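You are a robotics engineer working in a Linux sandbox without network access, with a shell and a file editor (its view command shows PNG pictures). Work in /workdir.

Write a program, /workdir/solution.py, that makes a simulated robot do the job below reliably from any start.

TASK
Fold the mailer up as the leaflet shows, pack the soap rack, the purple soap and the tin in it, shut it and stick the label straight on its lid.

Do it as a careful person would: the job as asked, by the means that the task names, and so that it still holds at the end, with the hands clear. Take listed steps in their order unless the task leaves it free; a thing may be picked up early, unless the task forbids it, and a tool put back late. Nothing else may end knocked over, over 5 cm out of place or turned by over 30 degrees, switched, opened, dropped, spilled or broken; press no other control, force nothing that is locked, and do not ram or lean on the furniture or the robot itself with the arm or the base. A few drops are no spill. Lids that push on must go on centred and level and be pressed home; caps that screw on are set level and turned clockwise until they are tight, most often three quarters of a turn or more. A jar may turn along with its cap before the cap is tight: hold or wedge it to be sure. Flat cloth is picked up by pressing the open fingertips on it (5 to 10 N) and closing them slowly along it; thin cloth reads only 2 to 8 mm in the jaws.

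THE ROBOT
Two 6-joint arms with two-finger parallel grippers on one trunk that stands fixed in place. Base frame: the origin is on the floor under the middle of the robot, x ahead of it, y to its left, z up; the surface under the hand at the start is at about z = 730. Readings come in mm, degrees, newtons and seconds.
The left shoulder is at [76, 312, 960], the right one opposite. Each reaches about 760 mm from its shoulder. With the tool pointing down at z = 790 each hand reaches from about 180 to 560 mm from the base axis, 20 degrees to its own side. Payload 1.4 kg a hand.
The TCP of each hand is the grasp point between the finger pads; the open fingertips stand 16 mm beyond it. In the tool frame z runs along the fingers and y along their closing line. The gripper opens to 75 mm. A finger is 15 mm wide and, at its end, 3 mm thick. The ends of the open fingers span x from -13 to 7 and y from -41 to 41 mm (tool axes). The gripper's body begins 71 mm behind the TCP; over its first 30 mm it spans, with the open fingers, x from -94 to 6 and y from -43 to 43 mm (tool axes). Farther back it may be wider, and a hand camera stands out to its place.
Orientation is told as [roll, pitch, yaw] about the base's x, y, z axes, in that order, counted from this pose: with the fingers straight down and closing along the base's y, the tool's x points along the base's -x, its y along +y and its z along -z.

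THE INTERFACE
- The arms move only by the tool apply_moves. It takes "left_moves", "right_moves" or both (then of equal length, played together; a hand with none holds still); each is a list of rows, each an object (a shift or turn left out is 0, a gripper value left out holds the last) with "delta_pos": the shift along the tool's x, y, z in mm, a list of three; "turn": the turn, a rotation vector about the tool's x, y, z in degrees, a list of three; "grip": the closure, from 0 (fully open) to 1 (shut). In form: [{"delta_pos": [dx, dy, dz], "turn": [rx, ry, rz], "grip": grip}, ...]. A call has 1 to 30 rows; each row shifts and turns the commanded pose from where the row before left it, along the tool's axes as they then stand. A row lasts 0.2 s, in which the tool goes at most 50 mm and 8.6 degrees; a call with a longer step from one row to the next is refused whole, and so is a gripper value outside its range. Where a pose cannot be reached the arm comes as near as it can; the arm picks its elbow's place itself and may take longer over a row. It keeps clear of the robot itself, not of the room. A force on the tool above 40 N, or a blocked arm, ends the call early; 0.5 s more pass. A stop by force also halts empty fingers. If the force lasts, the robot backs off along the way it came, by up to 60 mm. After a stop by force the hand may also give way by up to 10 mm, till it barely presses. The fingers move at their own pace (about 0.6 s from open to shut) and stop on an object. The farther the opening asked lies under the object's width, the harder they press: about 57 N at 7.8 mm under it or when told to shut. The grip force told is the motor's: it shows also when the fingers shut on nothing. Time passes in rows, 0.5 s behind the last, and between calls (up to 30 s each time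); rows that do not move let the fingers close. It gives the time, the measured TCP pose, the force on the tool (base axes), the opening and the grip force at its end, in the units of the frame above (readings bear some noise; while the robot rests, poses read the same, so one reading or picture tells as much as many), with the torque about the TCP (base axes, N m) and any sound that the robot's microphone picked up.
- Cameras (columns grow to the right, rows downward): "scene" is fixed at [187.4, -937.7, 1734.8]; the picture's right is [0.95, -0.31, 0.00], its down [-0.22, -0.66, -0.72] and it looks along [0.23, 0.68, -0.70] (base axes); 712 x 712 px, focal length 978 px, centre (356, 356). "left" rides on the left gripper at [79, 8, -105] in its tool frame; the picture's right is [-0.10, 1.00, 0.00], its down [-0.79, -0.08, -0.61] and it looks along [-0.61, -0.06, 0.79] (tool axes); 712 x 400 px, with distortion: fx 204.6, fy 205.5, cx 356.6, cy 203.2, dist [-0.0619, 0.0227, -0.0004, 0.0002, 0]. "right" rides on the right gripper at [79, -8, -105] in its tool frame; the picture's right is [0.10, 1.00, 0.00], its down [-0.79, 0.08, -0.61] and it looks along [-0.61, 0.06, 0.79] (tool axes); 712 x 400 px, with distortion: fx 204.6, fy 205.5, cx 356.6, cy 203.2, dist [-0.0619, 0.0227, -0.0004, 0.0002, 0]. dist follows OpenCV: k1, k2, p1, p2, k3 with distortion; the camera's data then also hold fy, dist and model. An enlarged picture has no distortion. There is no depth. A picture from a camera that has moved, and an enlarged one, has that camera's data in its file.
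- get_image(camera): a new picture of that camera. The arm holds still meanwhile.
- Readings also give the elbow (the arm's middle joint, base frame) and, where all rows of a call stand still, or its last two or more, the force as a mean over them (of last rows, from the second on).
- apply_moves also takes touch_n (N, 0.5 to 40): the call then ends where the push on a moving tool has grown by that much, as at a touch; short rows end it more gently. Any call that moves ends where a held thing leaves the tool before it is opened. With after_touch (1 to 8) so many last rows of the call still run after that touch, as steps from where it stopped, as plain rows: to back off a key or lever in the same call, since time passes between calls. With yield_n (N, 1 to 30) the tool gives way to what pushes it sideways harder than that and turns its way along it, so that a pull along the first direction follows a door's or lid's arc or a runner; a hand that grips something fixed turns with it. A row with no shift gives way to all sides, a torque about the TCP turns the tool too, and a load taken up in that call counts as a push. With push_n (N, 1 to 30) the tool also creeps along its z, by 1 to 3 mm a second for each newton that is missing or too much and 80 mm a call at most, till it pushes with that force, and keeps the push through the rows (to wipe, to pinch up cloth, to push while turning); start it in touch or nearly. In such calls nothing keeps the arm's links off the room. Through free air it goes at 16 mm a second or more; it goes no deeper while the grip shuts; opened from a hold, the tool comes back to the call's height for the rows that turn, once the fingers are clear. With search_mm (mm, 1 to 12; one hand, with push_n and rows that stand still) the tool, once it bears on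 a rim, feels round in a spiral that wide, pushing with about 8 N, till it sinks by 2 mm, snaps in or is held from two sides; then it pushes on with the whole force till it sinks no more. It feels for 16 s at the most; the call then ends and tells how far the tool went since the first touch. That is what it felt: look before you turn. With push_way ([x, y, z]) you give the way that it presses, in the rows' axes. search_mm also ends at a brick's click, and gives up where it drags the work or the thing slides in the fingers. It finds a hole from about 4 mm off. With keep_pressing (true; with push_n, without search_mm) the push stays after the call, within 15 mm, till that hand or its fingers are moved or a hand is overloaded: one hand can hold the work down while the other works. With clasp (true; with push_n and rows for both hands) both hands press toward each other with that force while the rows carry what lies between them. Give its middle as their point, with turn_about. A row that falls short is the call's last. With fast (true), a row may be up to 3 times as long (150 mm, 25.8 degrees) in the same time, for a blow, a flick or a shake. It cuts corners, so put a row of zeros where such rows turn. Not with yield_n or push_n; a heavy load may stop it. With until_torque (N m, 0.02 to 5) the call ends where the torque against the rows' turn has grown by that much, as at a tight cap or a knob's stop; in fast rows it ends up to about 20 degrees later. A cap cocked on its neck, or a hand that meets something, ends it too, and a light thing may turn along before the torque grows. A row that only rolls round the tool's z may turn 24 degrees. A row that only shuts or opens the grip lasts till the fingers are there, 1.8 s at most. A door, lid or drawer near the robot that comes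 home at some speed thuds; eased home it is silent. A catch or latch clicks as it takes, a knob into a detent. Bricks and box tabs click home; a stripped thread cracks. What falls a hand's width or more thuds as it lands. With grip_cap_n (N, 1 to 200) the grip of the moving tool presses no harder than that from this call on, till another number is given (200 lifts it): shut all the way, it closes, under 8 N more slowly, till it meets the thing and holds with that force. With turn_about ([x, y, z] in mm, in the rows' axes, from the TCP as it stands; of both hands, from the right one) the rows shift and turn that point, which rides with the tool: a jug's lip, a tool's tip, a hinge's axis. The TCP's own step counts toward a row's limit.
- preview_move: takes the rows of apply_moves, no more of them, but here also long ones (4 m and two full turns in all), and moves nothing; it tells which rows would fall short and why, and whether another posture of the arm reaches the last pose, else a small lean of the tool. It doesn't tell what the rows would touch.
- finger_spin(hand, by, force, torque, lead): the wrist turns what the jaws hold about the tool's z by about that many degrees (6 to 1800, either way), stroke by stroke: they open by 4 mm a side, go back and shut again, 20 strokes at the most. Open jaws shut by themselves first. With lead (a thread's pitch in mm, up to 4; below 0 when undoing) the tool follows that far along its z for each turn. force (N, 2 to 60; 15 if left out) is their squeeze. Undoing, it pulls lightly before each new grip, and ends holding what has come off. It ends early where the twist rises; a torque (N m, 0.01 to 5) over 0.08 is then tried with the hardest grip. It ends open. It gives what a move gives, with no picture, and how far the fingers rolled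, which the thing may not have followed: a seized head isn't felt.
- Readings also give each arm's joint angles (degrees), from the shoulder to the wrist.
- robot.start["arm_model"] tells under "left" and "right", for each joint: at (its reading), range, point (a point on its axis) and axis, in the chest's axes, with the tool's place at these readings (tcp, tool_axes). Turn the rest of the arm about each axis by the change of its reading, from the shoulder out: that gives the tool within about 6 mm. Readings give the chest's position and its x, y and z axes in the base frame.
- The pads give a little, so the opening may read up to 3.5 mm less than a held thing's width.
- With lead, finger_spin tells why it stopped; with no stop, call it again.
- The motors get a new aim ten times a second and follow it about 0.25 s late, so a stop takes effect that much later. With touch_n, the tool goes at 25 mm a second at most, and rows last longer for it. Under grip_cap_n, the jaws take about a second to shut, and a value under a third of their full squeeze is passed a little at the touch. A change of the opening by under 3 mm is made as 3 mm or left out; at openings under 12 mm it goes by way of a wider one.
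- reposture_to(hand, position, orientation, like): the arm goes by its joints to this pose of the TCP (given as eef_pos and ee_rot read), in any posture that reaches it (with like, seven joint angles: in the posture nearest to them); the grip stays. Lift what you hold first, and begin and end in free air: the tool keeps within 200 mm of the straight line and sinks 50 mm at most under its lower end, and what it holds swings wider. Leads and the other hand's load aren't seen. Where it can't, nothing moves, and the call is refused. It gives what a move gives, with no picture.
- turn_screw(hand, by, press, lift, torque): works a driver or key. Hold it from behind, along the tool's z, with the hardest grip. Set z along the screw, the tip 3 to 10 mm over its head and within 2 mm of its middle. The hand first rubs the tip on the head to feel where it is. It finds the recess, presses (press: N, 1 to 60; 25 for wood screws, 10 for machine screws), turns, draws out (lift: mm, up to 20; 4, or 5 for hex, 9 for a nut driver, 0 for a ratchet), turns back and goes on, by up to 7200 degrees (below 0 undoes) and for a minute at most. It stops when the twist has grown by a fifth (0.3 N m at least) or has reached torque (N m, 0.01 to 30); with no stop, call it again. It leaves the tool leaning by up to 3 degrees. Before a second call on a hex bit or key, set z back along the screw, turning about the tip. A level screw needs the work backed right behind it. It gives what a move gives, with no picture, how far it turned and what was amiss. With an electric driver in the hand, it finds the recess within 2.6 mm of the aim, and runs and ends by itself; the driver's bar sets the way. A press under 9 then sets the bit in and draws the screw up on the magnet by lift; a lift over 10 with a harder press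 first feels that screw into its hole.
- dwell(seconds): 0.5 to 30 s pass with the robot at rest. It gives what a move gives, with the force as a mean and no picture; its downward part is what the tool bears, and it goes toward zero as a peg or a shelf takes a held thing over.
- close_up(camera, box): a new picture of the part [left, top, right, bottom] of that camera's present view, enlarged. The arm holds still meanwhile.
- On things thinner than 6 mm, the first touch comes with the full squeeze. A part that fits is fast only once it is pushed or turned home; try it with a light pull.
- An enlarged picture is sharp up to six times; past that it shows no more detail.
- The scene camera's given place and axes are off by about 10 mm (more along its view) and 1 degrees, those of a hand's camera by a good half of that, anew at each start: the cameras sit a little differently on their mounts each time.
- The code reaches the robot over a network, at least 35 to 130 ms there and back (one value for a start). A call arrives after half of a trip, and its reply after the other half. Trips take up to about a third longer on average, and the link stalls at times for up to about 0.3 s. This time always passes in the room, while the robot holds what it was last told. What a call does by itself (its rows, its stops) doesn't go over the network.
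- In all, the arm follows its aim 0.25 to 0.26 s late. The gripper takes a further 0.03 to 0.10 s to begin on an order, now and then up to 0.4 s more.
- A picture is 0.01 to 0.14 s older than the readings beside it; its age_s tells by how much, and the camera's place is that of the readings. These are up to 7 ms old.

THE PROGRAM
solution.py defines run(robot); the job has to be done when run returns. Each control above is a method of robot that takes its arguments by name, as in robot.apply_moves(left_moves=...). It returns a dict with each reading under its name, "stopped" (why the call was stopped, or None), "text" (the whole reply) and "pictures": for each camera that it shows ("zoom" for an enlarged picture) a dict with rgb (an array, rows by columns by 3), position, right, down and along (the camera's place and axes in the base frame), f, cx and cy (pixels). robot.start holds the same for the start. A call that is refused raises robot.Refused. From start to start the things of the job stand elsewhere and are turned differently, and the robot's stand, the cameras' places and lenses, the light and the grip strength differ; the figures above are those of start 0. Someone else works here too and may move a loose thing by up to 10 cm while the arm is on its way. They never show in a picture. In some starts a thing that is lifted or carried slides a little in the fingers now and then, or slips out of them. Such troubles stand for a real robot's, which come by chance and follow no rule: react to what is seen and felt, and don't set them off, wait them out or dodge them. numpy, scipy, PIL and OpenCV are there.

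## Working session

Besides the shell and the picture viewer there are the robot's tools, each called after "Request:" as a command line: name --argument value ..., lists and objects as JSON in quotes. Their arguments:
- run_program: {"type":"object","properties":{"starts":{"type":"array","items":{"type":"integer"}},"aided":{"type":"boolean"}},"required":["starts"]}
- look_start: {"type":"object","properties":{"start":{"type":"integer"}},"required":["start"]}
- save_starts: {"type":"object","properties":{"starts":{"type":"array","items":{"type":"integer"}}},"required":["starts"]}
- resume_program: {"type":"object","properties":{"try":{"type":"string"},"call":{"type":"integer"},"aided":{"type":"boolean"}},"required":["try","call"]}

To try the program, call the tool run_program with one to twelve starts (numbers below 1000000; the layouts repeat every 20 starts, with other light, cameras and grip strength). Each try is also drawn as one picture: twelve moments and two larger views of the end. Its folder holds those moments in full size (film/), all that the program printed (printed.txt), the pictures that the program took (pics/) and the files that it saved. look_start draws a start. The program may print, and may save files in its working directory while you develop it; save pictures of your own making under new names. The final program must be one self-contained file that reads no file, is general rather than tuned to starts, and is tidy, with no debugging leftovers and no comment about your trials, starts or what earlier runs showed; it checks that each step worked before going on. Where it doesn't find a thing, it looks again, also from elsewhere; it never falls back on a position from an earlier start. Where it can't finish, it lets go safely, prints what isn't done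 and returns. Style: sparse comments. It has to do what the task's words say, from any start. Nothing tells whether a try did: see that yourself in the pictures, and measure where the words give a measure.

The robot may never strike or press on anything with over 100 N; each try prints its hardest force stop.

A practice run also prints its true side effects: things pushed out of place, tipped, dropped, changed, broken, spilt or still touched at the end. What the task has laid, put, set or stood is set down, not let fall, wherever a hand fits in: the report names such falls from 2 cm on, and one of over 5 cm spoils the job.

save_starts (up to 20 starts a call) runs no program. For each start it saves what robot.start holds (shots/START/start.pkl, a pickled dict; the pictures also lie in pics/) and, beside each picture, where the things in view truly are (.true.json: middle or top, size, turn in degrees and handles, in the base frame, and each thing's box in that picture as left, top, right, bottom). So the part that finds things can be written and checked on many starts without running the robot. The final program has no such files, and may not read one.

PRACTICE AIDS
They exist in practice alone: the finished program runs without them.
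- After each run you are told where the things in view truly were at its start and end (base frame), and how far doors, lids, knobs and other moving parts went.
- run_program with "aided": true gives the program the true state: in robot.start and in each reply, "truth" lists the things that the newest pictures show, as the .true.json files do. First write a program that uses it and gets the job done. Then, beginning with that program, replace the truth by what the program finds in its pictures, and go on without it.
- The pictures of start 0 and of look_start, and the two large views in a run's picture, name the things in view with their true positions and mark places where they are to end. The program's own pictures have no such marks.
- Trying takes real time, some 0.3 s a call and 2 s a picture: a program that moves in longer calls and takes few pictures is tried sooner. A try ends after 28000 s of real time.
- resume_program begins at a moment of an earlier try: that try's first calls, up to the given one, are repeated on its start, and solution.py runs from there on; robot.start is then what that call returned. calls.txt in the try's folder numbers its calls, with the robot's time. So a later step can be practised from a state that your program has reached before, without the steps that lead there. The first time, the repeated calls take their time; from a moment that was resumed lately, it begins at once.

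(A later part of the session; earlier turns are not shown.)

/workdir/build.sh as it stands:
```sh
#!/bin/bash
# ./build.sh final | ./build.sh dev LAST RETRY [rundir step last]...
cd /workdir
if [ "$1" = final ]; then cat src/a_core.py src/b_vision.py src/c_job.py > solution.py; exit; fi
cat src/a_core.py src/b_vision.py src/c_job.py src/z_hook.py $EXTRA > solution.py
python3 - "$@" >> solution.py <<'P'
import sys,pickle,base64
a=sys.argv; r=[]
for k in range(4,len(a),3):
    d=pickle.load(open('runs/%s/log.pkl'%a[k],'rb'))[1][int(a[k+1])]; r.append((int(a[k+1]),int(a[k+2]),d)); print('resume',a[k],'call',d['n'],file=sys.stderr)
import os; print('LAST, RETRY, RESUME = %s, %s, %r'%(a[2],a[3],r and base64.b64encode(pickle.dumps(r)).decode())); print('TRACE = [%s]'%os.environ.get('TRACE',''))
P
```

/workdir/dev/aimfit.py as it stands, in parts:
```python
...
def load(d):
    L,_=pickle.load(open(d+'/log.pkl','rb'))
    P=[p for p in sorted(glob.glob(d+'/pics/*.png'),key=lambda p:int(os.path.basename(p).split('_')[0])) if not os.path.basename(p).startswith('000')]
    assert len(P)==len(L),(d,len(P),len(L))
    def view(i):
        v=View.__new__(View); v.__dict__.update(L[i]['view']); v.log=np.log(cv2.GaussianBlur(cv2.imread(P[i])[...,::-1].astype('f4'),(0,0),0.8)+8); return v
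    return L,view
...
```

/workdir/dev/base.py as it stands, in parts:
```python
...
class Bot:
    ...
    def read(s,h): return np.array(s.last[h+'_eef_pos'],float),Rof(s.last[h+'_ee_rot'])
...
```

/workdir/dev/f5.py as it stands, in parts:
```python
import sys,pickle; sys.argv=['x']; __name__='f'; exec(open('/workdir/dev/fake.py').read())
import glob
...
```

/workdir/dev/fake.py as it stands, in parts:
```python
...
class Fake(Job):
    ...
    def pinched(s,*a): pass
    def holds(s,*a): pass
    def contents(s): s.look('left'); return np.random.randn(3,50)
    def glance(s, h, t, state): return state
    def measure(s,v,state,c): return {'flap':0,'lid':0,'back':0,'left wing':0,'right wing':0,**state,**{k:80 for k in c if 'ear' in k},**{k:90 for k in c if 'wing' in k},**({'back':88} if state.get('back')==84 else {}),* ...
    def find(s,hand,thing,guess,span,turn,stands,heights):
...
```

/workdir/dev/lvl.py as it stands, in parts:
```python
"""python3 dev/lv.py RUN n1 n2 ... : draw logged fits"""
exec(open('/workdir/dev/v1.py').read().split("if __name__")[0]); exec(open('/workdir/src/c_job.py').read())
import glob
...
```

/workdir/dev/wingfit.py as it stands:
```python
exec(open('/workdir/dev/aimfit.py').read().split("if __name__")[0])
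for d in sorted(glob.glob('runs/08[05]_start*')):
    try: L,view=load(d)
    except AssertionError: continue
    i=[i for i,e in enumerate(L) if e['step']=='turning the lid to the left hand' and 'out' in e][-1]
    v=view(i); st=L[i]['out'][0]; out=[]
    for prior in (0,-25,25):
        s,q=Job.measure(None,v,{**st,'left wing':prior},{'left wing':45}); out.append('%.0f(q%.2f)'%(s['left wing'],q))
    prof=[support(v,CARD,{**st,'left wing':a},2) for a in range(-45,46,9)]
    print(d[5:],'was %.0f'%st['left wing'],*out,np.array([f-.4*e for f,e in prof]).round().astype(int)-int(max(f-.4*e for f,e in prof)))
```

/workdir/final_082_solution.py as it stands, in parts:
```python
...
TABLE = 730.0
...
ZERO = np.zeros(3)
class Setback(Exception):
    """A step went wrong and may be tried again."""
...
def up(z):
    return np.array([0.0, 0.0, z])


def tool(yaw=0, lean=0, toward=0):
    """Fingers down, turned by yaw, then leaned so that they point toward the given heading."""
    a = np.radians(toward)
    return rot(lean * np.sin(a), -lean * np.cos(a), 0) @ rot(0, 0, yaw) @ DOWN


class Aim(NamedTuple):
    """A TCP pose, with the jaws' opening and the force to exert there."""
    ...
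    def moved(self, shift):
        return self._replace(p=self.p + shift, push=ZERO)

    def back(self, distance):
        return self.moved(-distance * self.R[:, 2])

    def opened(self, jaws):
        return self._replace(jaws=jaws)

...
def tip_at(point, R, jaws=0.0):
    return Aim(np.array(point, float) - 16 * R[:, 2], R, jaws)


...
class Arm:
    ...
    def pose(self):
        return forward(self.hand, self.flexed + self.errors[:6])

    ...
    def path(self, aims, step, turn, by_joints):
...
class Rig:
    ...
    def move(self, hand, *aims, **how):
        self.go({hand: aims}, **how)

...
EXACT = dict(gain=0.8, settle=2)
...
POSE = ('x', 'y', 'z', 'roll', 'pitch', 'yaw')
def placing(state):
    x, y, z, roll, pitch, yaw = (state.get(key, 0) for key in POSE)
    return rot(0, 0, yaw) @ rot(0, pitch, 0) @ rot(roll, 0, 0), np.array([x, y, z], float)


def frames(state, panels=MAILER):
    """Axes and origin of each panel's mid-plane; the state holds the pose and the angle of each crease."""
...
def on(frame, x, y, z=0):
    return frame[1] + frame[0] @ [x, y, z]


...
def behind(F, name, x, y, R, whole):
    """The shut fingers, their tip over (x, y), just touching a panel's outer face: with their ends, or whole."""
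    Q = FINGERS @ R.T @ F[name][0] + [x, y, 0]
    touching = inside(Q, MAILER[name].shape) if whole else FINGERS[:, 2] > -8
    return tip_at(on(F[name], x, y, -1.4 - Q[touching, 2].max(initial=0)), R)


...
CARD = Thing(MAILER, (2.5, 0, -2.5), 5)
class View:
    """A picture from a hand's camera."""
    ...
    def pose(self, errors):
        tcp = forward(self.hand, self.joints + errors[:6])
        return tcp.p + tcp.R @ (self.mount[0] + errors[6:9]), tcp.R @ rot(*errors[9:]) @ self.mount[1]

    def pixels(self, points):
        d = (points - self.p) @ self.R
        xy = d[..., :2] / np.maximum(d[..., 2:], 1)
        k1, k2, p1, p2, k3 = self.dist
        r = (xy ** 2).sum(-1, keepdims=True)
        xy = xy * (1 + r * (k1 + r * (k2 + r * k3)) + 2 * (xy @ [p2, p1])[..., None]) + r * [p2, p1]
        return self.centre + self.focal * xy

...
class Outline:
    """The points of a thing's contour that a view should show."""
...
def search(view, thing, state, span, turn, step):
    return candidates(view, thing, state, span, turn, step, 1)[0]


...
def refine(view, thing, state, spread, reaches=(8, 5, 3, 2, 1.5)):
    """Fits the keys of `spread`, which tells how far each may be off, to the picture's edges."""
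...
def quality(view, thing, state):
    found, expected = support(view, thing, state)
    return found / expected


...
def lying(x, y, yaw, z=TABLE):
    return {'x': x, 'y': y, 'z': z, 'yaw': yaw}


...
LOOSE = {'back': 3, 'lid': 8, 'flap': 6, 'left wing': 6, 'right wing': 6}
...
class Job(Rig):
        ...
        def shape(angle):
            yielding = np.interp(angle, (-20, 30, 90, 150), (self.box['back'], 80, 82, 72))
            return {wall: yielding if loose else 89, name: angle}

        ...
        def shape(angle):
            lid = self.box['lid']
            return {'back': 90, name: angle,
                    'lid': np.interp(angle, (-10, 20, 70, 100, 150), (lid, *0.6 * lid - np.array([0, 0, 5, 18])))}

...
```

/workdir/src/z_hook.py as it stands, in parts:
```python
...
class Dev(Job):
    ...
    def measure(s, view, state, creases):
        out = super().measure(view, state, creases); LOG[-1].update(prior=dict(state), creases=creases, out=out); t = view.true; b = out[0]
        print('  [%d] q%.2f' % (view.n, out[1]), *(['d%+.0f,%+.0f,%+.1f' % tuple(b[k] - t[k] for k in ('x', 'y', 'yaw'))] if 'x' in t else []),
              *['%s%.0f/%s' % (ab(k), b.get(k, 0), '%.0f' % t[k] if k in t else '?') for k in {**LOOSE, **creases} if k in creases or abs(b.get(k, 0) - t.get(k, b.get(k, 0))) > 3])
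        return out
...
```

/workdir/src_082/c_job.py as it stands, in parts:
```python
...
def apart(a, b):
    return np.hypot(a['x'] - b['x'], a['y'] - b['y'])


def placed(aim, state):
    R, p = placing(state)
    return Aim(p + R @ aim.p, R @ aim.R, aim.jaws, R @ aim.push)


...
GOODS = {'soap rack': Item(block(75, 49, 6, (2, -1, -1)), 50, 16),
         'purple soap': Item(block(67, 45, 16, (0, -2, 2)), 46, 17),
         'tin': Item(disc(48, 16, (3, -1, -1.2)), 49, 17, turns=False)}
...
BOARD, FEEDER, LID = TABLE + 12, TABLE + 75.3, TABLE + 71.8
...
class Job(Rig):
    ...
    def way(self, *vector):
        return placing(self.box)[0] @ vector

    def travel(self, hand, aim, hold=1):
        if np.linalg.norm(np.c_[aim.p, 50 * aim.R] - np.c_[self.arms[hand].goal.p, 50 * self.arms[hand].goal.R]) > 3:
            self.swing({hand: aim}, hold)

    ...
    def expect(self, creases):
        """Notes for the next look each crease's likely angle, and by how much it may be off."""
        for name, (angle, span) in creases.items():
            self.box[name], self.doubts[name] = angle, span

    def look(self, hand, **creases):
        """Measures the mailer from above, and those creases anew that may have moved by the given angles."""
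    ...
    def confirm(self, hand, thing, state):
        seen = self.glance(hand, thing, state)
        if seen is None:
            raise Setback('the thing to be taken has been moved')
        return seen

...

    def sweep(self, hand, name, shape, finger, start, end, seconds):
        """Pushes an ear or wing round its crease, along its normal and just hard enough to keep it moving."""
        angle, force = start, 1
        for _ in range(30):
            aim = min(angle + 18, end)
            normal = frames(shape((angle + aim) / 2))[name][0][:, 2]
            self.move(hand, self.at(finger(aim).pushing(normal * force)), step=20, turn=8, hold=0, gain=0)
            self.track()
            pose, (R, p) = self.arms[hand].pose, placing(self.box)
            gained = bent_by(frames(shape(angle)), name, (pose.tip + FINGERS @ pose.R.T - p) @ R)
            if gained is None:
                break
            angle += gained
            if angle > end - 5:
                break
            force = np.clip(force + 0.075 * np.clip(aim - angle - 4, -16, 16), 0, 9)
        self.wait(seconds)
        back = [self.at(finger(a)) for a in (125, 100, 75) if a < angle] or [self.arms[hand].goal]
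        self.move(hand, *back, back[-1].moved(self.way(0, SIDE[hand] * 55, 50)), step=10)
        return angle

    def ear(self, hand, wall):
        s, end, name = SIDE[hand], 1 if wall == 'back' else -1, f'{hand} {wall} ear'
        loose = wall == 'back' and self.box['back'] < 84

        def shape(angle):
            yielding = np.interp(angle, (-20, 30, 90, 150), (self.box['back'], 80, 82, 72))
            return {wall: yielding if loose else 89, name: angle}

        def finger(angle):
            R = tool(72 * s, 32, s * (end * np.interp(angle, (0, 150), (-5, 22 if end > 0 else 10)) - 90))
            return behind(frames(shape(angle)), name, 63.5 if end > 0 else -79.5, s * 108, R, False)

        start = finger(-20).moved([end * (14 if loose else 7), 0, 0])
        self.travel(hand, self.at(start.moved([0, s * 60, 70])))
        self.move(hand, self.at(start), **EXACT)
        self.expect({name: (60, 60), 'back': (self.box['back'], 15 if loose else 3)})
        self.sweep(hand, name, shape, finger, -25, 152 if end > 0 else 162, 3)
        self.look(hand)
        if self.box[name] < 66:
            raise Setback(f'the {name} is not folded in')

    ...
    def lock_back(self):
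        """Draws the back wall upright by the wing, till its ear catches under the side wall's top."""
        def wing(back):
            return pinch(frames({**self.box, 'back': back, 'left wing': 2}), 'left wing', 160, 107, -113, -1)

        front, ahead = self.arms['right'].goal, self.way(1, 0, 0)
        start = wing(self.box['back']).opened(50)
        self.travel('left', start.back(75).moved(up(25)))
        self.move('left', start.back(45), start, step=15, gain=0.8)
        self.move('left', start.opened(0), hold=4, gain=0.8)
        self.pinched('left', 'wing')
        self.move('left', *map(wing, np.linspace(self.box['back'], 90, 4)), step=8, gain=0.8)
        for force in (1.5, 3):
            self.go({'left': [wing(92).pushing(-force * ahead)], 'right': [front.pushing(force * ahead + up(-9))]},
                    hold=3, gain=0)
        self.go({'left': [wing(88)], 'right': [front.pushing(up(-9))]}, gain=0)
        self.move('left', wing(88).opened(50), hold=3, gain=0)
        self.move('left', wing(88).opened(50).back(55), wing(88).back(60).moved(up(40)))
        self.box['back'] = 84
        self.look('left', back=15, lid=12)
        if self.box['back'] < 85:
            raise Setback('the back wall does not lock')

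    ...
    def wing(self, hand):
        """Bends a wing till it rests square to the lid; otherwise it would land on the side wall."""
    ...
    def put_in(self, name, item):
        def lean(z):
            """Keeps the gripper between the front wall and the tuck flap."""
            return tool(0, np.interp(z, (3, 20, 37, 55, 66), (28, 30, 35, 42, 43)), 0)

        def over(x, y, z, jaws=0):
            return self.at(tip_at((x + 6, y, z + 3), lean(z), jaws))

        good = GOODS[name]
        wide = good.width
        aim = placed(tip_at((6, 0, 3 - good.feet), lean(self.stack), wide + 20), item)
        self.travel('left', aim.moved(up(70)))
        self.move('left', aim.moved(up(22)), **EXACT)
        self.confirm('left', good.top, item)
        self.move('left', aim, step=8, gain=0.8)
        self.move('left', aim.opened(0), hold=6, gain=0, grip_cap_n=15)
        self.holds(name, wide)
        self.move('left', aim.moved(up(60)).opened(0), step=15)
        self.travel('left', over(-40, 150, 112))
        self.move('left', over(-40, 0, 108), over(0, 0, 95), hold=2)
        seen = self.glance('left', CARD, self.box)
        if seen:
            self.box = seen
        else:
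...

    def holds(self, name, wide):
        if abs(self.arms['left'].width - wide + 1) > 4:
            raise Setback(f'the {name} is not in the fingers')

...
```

```bash
cd /workdir && cat > dev/wingsee.py <<'E'
exec(open('/workdir/dev/aimfit.py').read().split("if __name__")[0])
rows=[]
for d in sys.argv[1:]:
    d='runs/'+d; L,view=load(d)
    P=[p for p in sorted(glob.glob(d+'/pics/*.png'),key=lambda p:int(os.path.basename(p).split('_')[0])) if not os.path.basename(p).startswith('000')]
    i=[i for i,e in enumerate(L) if e['step']=='turning the lid to the left hand' and 'out' in e][-1]
    v=view(i); st=L[i]['out'][0]; a=cv2.imread(P[i]); print(P[i],{k:round(x) for k,x in st.items()},L[i]['out'][1])
    o=Outline(v,CARD,st)
    for u in v.pixels(o.points): cv2.circle(a,tuple(int(x) for x in u),1,(0,0,255),-1)
    rows.append(cv2.resize(a,(700,int(a.shape[0]*700/a.shape[1]))))
h=max(r.shape[0] for r in rows); cv2.imwrite('v/wingsee.png',np.hstack([np.pad(r,((0,h-r.shape[0]),(0,0),(0,0))) for r in rows]))
E
python3 dev/wingsee.py 085_start115 085_start102
```

```text
runs/085_start115/pics/222_zoom.png {'x': 381, 'y': -78, 'z': 730, 'yaw': 15, 'front': 88, 'back': 84, 'lid': -17, 'flap': -3, 'left wing': -4, 'right wing': 1, 'left front ear': 90, 'left back ear': 90, 'left outer': 90, 'left top': 90, 'left inner': 90} 0.7277141967631079
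runs/085_start102/pics/251_zoom.png {'x': 379, 'y': -79, 'z': 730, 'yaw': 14, 'front': 88, 'back': 84, 'lid': -25, 'flap': -3, 'left wing': 14, 'right wing': 0, 'left front ear': 90, 'left back ear': 90, 'left outer': 90, 'left top': 90, 'left inner': 90} 0.767158259705351
```

View /workdir/v/wingsee.png

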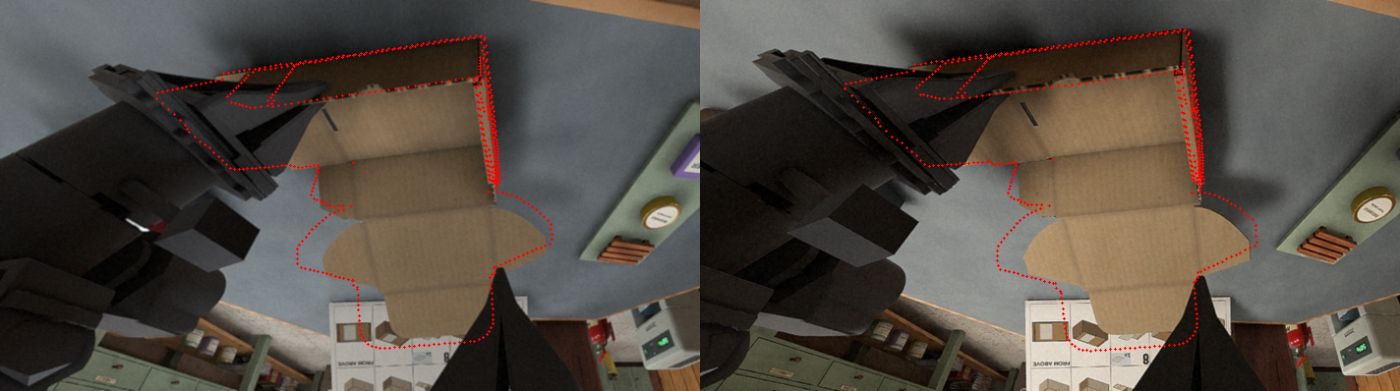

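```bash
cd /workdir && sed -i "s/st=L\[i\]\['out'\]\[0\]; out=\[\]/st=Job.measure(None,v,L[i]['prior'],{})[0]; out=[]/" dev/wingfit.py && python3 dev/wingfit.py
cat > dev/wing610.py <<'E'
import json
exec(open('/workdir/dev/aimfit.py').read().split("if __name__")[0])
def raw(p):
    j=json.load(open(p[:-3]+'json')); v=View.__new__(View); u,_,w=np.linalg.svd(np.array([j[k] for k in ('right','down','along')]).T)
    v.p,v.R=np.array(j['position']),u@w; v.focal=np.array([j['f'],j.get('fy',j['f'])]); v.centre=np.array([j['cx'],j['cy']])-.5; v.dist=j.get('dist',np.zeros(5))
    v.log=np.log(cv2.GaussianBlur(cv2.imread(p)[...,::-1].astype('f4'),(0,0),0.8)+8); return v
if __name__=='__main__':
  for n in ('248','255','265'):
    p='runs/086_start610012/pics/%s_zoom.png'%n; v=raw(p)
    st={**lying(385,-80,14),'front':88,'back':61,'lid':-20,'flap':0,'left wing':-15,'right wing':0,**dict.fromkeys(['left front ear','left back ear','left outer','left top','left inner'],90)}
    st=refine(v,CARD,search(v,CARD,st,60,12,6),{'x':60,'y':60,'z':40,'roll':10,'pitch':10,'yaw':15,'back':3,'lid':8,'left wing':15},(20,14,8,5,3,2,1.5))
    print(n,{k:round(x) for k,x in st.items() if k in POSE or k in LOOSE},quality(v,CARD,st))
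    # put the camera where the box is level on the table
    R,q=placing(st); lev={**st,'z':TABLE,'roll':0,'pitch':0}; R2,q2=placing(lev); v.p=q2+R2@R.T@(v.p-q); v.R=R2@R.T@v.R
    for prior in (0,-8,10):
        s,qq=Job.measure(None,v,{**lev,'left wing':prior},{'left wing':45}); print('  ',prior,round(s['left wing']),round(qq,2))
E
python3 dev/wing610.py
```

```text
080_start10 was -0 -1(q0.77) -5(q0.77) 3(q0.77) [ -94  -78  -67  -63  -10    1    0  -39  -86  -95 -100]
080_start24 was -2 -1(q0.76) -6(q0.76) 5(q0.76) [-99 -76 -69 -59 -30   0   0  -7 -77 -86 -93]
080_start25 was -4 -3(q0.69) -4(q0.69) 11(q0.70) [-95 -87 -69 -50   0  -3  -5  -9 -37 -78 -77]
080_start26 was -4 -1(q0.77) -6(q0.77) 5(q0.77) [-103  -92  -65  -26    0    1    0   -3  -36  -57  -71]
080_start28 was -9 4(q0.73) -6(q0.74) -2(q0.75) [-92 -84 -61 -26  -1   0  -1  -3 -16 -78 -80]
080_start31 was -5 -1(q0.76) -5(q0.76) 6(q0.76) [-85 -76 -61 -55   0   1   0  -8 -49 -88 -92]
080_start34 was -4 -2(q0.74) -7(q0.74) 4(q0.74) [-104  -93  -65  -45    0    1    0   -3  -68  -75  -86]
080_start36 was -3 0(q0.78) -6(q0.77) 1(q0.77) [-102  -86  -59  -45    0    0    0   -7  -58  -84  -90]
080_start37 was -4 0(q0.72) -6(q0.72) 8(q0.72) [-96 -87 -70 -52   0   0  -1   0 -26 -59 -69]
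080_start38 was -4 -3(q0.77) -7(q0.77) 5(q0.77) [-101  -87  -61  -17    1    1   -1   -3  -32  -60  -68]
080_start39 was -5 -5(q0.75) -6(q0.76) 5(q0.75) [-94 -86 -66 -45   0   0  -2  -2 -26 -64 -71]
080_start9 was -3 -1(q0.74) -5(q0.74) 6(q0.74) [-110 -101  -80  -50    0    1    0   -4  -13  -57  -70]
085_start102 was 14 13(q0.76) 16(q0.77) 20(q0.77) [-96 -73 -62 -52 -70 -51 -12   1  -3 -63 -74]
085_start115 was -4 -2(q0.72) -6(q0.73) 5(q0.73) [-106  -96  -75  -47   -1   -1    1   -1  -15  -54  -68]
085_start117 was -5 -1(q0.71) -6(q0.71) 10(q0.71) [-90 -84 -68 -47  -1   0  -1  -2 -18 -62 -70]
248 {'x': 399, 'y': -61, 'z': 733, 'yaw': 1, 'back': 61, 'lid': -23, 'flap': 0, 'left wing': -26, 'right wing': 0, 'roll': -2, 'pitch': -1} 0.7649277627080237
   0 -27 0.77
   -8 -25 0.77
   10 -27 0.76
255 {'x': 377, 'y': -71, 'z': 733, 'yaw': 14, 'back': 61, 'lid': -23, 'flap': 0, 'left wing': -27, 'right wing': 0, 'roll': -2, 'pitch': -1} 0.7647794436062574
   0 -29 0.76
   -8 -26 0.75
   10 -27 0.76
265 {'x': 378, 'y': -71, 'z': 733, 'yaw': 14, 'back': 61, 'lid': -27, 'flap': 0, 'left wing': -30, 'right wing': 0, 'roll': -1, 'pitch': -1} 0.743782211274183
   0 -30 0.75
   -8 -30 0.75
   10 -30 0.75
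```

```bash
cd /workdir && python3 - <<'E'
p='src/c_job.py'; s=open(p).read()
def sub(a,b):
    global s
    assert s.count(a)==1,(s.count(a),a); s=s.replace(a,b)
# ear
sub("def sweep(self, hand, name, shape, finger, start, end, seconds):","def sweep(self, hand, name, shape, finger, start, end, seconds, leeway=np.inf):")
sub("""            if gained is None:
                break
""","""            if gained is None or np.linalg.norm(pose.p - self.arms[hand].goal.p) > leeway:
                break
""")
sub("""        def shape(angle):
            yielding = np.interp(angle, (-20, 30, 90, 150), (self.box['back'], 80, 82, 72))
            return {wall: yielding if loose else 89, name: angle}

        def finger(angle):
            R = tool(72 * s, 32, s * (end * np.interp(angle, (0, 150), (-5, 22 if end > 0 else 10)) - 90))
            return behind(frames(shape(angle)), name, 63.5 if end > 0 else -79.5, s * 108, R, False)
""","""        def shape(angle):
            \"\"\"A loose wall gives way before its ear does.\"\"\"
            if not loose:
                return {wall: 89, name: angle}
            return {wall: np.interp(angle, (-20, 20, 90, 150), (self.box['back'], 85, 82, 72)), name: angle,
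                    'x': np.interp(angle, (-20, 15, 40, 100), (0, -8, -8, 0))}

        def finger(angle):
            R = tool(72 * s, 32, s * (end * np.interp(angle, (0, 150), (-5, 22 if end > 0 else 10)) - 90))
            lower = loose * np.interp(angle, (-20, 15, 45, 90), (0, 2, 2, 0))
            return behind(frames(shape(angle)), name, 63.5 - lower if end > 0 else -79.5, s * 108, R, False)
""")
sub("self.sweep(hand, name, shape, finger, -25, 152 if end > 0 else 162, 3)","self.sweep(hand, name, shape, finger, -25, 152 if end > 0 else 162, 3, leeway=17)")
# lock_back
sub("""        front, ahead = self.arms['right'].goal, self.way(1, 0, 0)
        start = wing(self.box['back']).opened(50)
        self.travel('left', start.back(75).moved(up(25)))
        self.move('left', start.back(45), start, step=15, gain=0.8)
        self.move('left', start.opened(0), hold=4, gain=0.8)
""","""        self.look('left', **{'left wing': 45})
        front, ahead = self.arms['right'].goal, self.way(1, 0, 0)
        grasp = wing(self.box['back'])
        start = Aim(on(frames(self.box)['left wing'], 160, 107), grasp.R, 75)
        self.travel('left', start.back(75).moved(up(25)))
        self.move('left', start.back(45), start, step=15, gain=0.8)
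        self.move('left', grasp, hold=4, gain=0.8)
""")
sub("""        self.box['back'] = 84
        self.look('left', back=15, lid=12)
""","""        self.expect({'back': (84, 15), 'left wing': (self.box['left wing'] / 3, 12)})
        self.look('left', lid=12)
""")
# put_in
sub("""        aim = placed(tip_at((6, 0, 3 - good.feet), lean(self.stack), wide + 20), item)
        self.travel('left', aim.moved(up(70)))
        self.move('left', aim.moved(up(22)), **EXACT)
        self.confirm('left', good.top, item)
        self.move('left', aim, step=8, gain=0.8)
""","""        aim = placed(tip_at((6, 0, 3 - good.feet), lean(self.stack), 75), item)
        self.travel('left', aim.moved(up(70)))
        self.move('left', aim.moved(up(22)), **EXACT)
        aim = aim.moved(self.aside(good.top, item))
        self.move('left', aim.moved(up(22)), **EXACT)
        self.move('left', aim, step=8, gain=0.8)
""")
sub("""    def holds(self, name, wide):""","""    def aside(self, thing, item):
        \"\"\"By how much a thing, seen from close by, lies off the place where it was found.\"\"\"
        view, (R, p) = self.view('left'), placing(item)
        seen = refine(view, thing, search(view, thing, item, 30, 6, 3), {'x': 15, 'y': 15, 'z': 6, 'yaw': 4})
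        if quality(view, thing, seen) < 0.5 or apart(seen, item) > 22:
            raise Setback('the thing to be taken has been moved')
        along, across, _ = (placing(seen)[1] - p) @ R
        return R @ [along - np.clip(along, -3, 3), across, 0]

    def holds(self, name, wide):""")
open(p,'w').write(s)
E
cat > dev/asidefit.py <<'E'
exec(open('/workdir/dev/aimfit.py').read().split("if __name__")[0])
rng=np.random.default_rng(0); res={k:[] for k in range(3)}
for d in sorted(glob.glob('runs/08[05]_start*')):
    try: L,view=load(d)
    except AssertionError: continue
    for k,(name,good) in enumerate(GOODS.items()):
        F=[i for i,e in enumerate(L) if e['step'] and e['step'].endswith(name) and e['by']=='find']
        if len(F)!=2: continue
        z=F[-1]; vz,vn=view(z),view(z+1); t=good.top
        far=refine(vz,t,search(vz,t,{**L[z]['state'],'z':BOARD+good.feet},18,12*good.turns,3),{'x':20,'y':20,'z':1,'yaw':20 if good.turns else .01})
        fit=lambda it: refine(vn,t,search(vn,t,it,30,6,3),{'x':15,'y':15,'z':6,'yaw':4})
        ref=fit(far)
        for r in (8,14,18,40,60,90):
            a=rng.uniform(0,6.3); it={**far,'x':ref['x']+r*np.cos(a),'y':ref['y']+r*np.sin(a)}; s=fit(it)
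            res[k].append((r,apart(s,ref),apart(s,it),quality(vn,t,s)))
for k,v in res.items():
    v=np.array(v); print(list(GOODS)[k])
    for r in np.unique(v[:,0]):
        q=v[v[:,0]==r]; ok=(q[:,3]>=.5)&(q[:,2]<=22); print('  off',r,'accepted',ok.sum(),'/',len(q),'err',q[ok,1].round().astype(int),'minq %.2f'%q[:,3].min())
E
python3 dev/asidefit.py
```

```text
soap rack
  off 8.0 accepted 14 / 14 err [0 0 0 0 0 0 0 0 0 0 0 0 0 0] minq 0.87
  off 14.0 accepted 14 / 14 err [0 1 0 0 0 0 0 0 0 0 0 0 0 0] minq 0.86
  off 18.0 accepted 14 / 14 err [0 0 0 0 0 0 0 0 0 0 0 0 0 0] minq 0.89
  off 40.0 accepted 0 / 14 err [] minq 0.58
  off 60.0 accepted 0 / 14 err [] minq 0.23
  off 90.0 accepted 0 / 14 err [] minq 0.03
purple soap
  off 8.0 accepted 14 / 14 err [1 0 0 0 1 2 0 0 1 0 0 1 1 0] minq 0.72
  off 14.0 accepted 14 / 14 err [1 1 0 1 1 2 0 1 0 1 0 1 0 1] minq 0.71
  off 18.0 accepted 14 / 14 err [0 1 0 0 1 2 1 1 0 1 0 1 0 0] minq 0.71
  off 40.0 accepted 0 / 14 err [] minq 0.28
  off 60.0 accepted 0 / 14 err [] minq 0.18
  off 90.0 accepted 0 / 14 err [] minq 0.10
tin
  off 8.0 accepted 14 / 14 err [0 1 0 0 0 0 0 0 0 0 0 0 0 0] minq 0.65
  off 14.0 accepted 14 / 14 err [0 0 0 0 0 0 0 0 0 0 0 0 0 0] minq 0.66
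  off 18.0 accepted 14 / 14 err [1 1 0 0 0 0 0 0 0 0 0 0 0 0] minq 0.66
  off 40.0 accepted 0 / 14 err [] minq 0.23
  off 60.0 accepted 0 / 14 err [] minq 0.10
  off 90.0 accepted 0 / 14 err [] minq 0.06
```

```bash
cd /workdir && sed -i "s/if quality(view, thing, seen) < 0.5 or apart(seen, item) > 22:/if quality(view, thing, seen) < 0.45 or apart(seen, item) > 22:/" src/c_job.py && python3 - <<'E'
p='dev/fake.py'; s=open(p).read()
if 'def aside' not in s:
    s=s.replace("    def holds(s,*a): pass\n","    def holds(s,*a): pass\n    def aside(s,*a): return ZERO\n")
    s=s.replace("**{k:90 for k in c if 'wing' in k},","**{k:90 if c[k]==36 or c[k]==54 else state.get(k,0) if c[k]==12 else SAG for k in c if 'wing' in k},")
    s=s.replace("OBST=[]\n","OBST=[]; import os; SAG=float(os.environ.get('SAG',0))\n")
open(p,'w').write(s)
E
(python3 dev/fake.py 0 'range(40)' 1 7; for w in -35 25; do echo SAG $w; SAG=$w python3 dev/fake.py 2 '[6,9]' 1;  SAG=$w python3 dev/fake.py 0 '[20]' 1; done) 2>&1 | cut -c1-200; awk 'length>120' src/[abc]*.py
```

```text
1 hand_over:281 l  n18 m21 b209 z37,76 g322 {} {'BOARD': 9}
1 bend_walls:304 lr  n13 m24 b144 z38,78 g247 {} {'BOARD': 10}
1 lock_back:478 l J n16 m16 b156 z107,107 g106 {'LLW': 15} {}
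1 scoop:411 lr  n7 m26 b133 z48,33 g292 {} {'BOARD': 4, 'FEED': 8}
1 scoop:412 r  n7 m30 b133 z46,79 g249 {} {'FEED': 6}
1 scoop:413 lr  n6 m30 b133 z44,43 g223 {} {'BOARD': 15}
1 wing:537 l  n6 m26 b207 z45,91 g184 {} {'BOARD': 17}
1 put_in:592 l  n2 m26 b333 z34,103 g531 {} {'BOARD': 6}
1 put_in:594 l  n1 m30 b333 z34,103 g533 {} {'BOARD': 6}
1 put_in:595 l  n3 m31 b333 z12,81 g533 {} {'BOARD': 0}
1 put_in:596 l  n1 m33 b351 z12,81 g533 {} {'BOARD': 0}
1 put_in:598 l  n4 m23 b351 z27,96 g533 {} {'BOARD': 0}
1 put_in:592 l  n2 m46 b164 z34,98 g484 {} {'BOARD': 5}
1 put_in:594 l  n1 m46 b164 z34,98 g492 {} {'BOARD': 5}
1 put_in:595 l  n3 m46 b164 z12,76 g494 {} {'BOARD': 0}
1 put_in:596 l  n1 m46 b181 z12,76 g506 {} {'BOARD': 0}
1 put_in:598 l  n4 m46 b181 z27,91 g489 {} {'BOARD': 0}
1 put_in:592 l  n2 m53 b156 z33,86 g501 {} {'BOARD': 5}
1 put_in:594 l  n1 m53 b156 z33,86 g502 {} {'BOARD': 5}
1 put_in:595 l  n3 m52 b156 z11,64 g503 {} {'BOARD': 0}
1 put_in:596 l  n1 m52 b156 z11,64 g504 {} {'BOARD': 0}
1 put_in:598 l  n4 m52 b156 z26,79 g501 {} {'BOARD': 0}
1 take_label:694 r J n13 m10 b85 z95,152 g534 {} {'FEED': 19}
1 take_label:696 r  n4 m10 b49 z59,110 g534 {} {'FEED': 2}
1 take_label:697 r  n5 m11 b52 z59,110 g534 {} {'FEED': 0}
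1 take_label:698 r  n5 m17 b70 z62,114 g534 {} {'FEED': 0}
1 take_label:699 r  n1 m17 b80 z88,127 g534 {} {'FEED': 13}
1 take_label:700 r  n13 m17 b83 z92,131 g534 {} {'FEED': 16}
1 time 740.2
7 hand_over:281 l  n18 m21 b209 z37,76 g322 {} {'BOARD': 9}
7 bend_walls:304 lr  n13 m24 b144 z38,78 g247 {} {'BOARD': 10}
7 lock_back:478 l J n16 m16 b156 z107,107 g106 {'LLW': 15} {}
7 scoop:411 lr  n7 m26 b133 z48,33 g292 {} {'BOARD': 4, 'FEED': 8}
7 scoop:412 r  n7 m30 b133 z46,79 g249 {} {'FEED': 6}
7 scoop:413 lr  n6 m30 b133 z44,43 g223 {} {'BOARD': 15}
7 wing:537 l  n6 m26 b207 z45,91 g184 {} {'BOARD': 17}
7 put_in:592 l  n2 m22 b305 z34,103 g508 {} {'BOARD': 5}
7 put_in:594 l  n1 m22 b305 z34,103 g515 {} {'BOARD': 5}
7 put_in:595 l  n3 m22 b305 z12,81 g517 {} {'BOARD': 0}
7 put_in:596 l  n1 m22 b326 z12,81 g526 {} {'BOARD': 0}
7 put_in:598 l  n4 m20 b326 z27,96 g508 {} {'BOARD': 0}
7 put_in:592 l  n2 m27 b141 z34,98 g507 {} {'BOARD': 5}
7 put_in:594 l  n1 m27 b141 z34,98 g514 {} {'BOARD': 5}
7 put_in:595 l  n3 m27 b140 z12,76 g517 {} {'BOARD': 0}
7 put_in:596 l  n1 m27 b160 z12,76 g521 {} {'BOARD': 0}
7 put_in:598 l  n4 m27 b160 z27,91 g503 {} {'BOARD': 0}
7 put_in:592 l  n2 m46 b130 z33,86 g495 {} {'BOARD': 5}
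7 put_in:594 l  n1 m46 b130 z33,86 g496 {} {'BOARD': 5}
7 put_in:595 l  n3 m46 b130 z11,64 g496 {} {'BOARD': 0}
7 put_in:596 l  n1 m46 b130 z11,64 g498 {} {'BOARD': 0}
7 put_in:598 l  n4 m46 b130 z26,79 g494 {} {'BOARD': 0}
7 take_label:694 r J n13 m9 b82 z94,152 g535 {} {'FEED': 18}
7 take_label:696 r  n4 m9 b46 z59,110 g535 {} {'FEED': 3}
7 take_label:697 r  n5 m11 b49 z59,110 g535 {} {'FEED': 0}
7 take_label:698 r  n5 m16 b66 z62,114 g535 {} {'FEED': 0}
7 take_label:699 r  n1 m16 b77 z88,127 g535 {} {'FEED': 13}
7 take_label:700 r  n13 m16 b81 z92,131 g535 {} {'FEED': 16}
7 time 742.0
SAG -35
1 time 253.20000000000002
1 wing:537 l  n6 m29 b216 z38,84 g185 {} {'BOARD': 10}
1 sweep:361 l  n3 m30 b208 z45,92 g175 {} {'BOARD': 17}
1 time 471.6
SAG 25
1 lock_back:478 l J n16 m16 b156 z116,117 g106 {'LLW': 14} {}
1 time 253.20000000000002
1 time 470.40000000000003
```

```bash
cd /workdir && md5sum solution.py && diff src/c_job.py src_082/c_job.py | head -80; ./build.sh dev 10 1 && python3 -c "import ast;ast.parse(open('solution.py').read())" && tail -2 solution.py
```

```text
7740ab691c61aa136243ec49a4bfab4b  solution.py
355c355
<     def sweep(self, hand, name, shape, finger, start, end, seconds, leeway=np.inf):
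---
>     def sweep(self, hand, name, shape, finger, start, end, seconds):
365c365
<             if gained is None or np.linalg.norm(pose.p - self.arms[hand].goal.p) > leeway:
---
>             if gained is None:
381,385c381,382
<             """A loose wall gives way before its ear does."""
<             if not loose:
<                 return {wall: 89, name: angle}
<             return {wall: np.interp(angle, (-20, 20, 90, 150), (self.box['back'], 85, 82, 72)), name: angle,
<                     'x': np.interp(angle, (-20, 15, 40, 100), (0, -8, -8, 0))}
---
>             yielding = np.interp(angle, (-20, 30, 90, 150), (self.box['back'], 80, 82, 72))
>             return {wall: yielding if loose else 89, name: angle}
389,390c386
<             lower = loose * np.interp(angle, (-20, 15, 45, 90), (0, 2, 2, 0))
<             return behind(frames(shape(angle)), name, 63.5 - lower if end > 0 else -79.5, s * 108, R, False)
---
>             return behind(frames(shape(angle)), name, 63.5 if end > 0 else -79.5, s * 108, R, False)
396c392
<         self.sweep(hand, name, shape, finger, -25, 152 if end > 0 else 162, 3, leeway=17)
---
>         self.sweep(hand, name, shape, finger, -25, 152 if end > 0 else 162, 3)
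474d469
<         self.look('left', **{'left wing': 45})
476,477c471
<         grasp = wing(self.box['back'])
<         start = Aim(on(frames(self.box)['left wing'], 160, 107), grasp.R, 75)
---
>         start = wing(self.box['back']).opened(50)
480c474
<         self.move('left', grasp, hold=4, gain=0.8)
---
>         self.move('left', start.opened(0), hold=4, gain=0.8)
489,490c483,484
<         self.expect({'back': (84, 15), 'left wing': (self.box['left wing'] / 3, 12)})
<         self.look('left', lid=12)
---
>         self.box['back'] = 84
>         self.look('left', back=15, lid=12)
590c584
<         aim = placed(tip_at((6, 0, 3 - good.feet), lean(self.stack), 75), item)
---
>         aim = placed(tip_at((6, 0, 3 - good.feet), lean(self.stack), wide + 20), item)
593,594c587
<         aim = aim.moved(self.aside(good.top, item))
<         self.move('left', aim.moved(up(22)), **EXACT)
---
>         self.confirm('left', good.top, item)
622,630d614
< 
<     def aside(self, thing, item):
<         """By how much a thing, seen from close by, lies off the place where it was found."""
<         view, (R, p) = self.view('left'), placing(item)
<         seen = refine(view, thing, search(view, thing, item, 30, 6, 3), {'x': 15, 'y': 15, 'z': 6, 'yaw': 4})
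<         if quality(view, thing, seen) < 0.45 or apart(seen, item) > 22:
<             raise Setback('the thing to be taken has been moved')
<         along, across, _ = (placing(seen)[1] - p) @ R
<         return R @ [along - np.clip(along, -3, 3), across, 0]
LAST, RETRY, RESUME = 10, 1, []
TRACE = []
```

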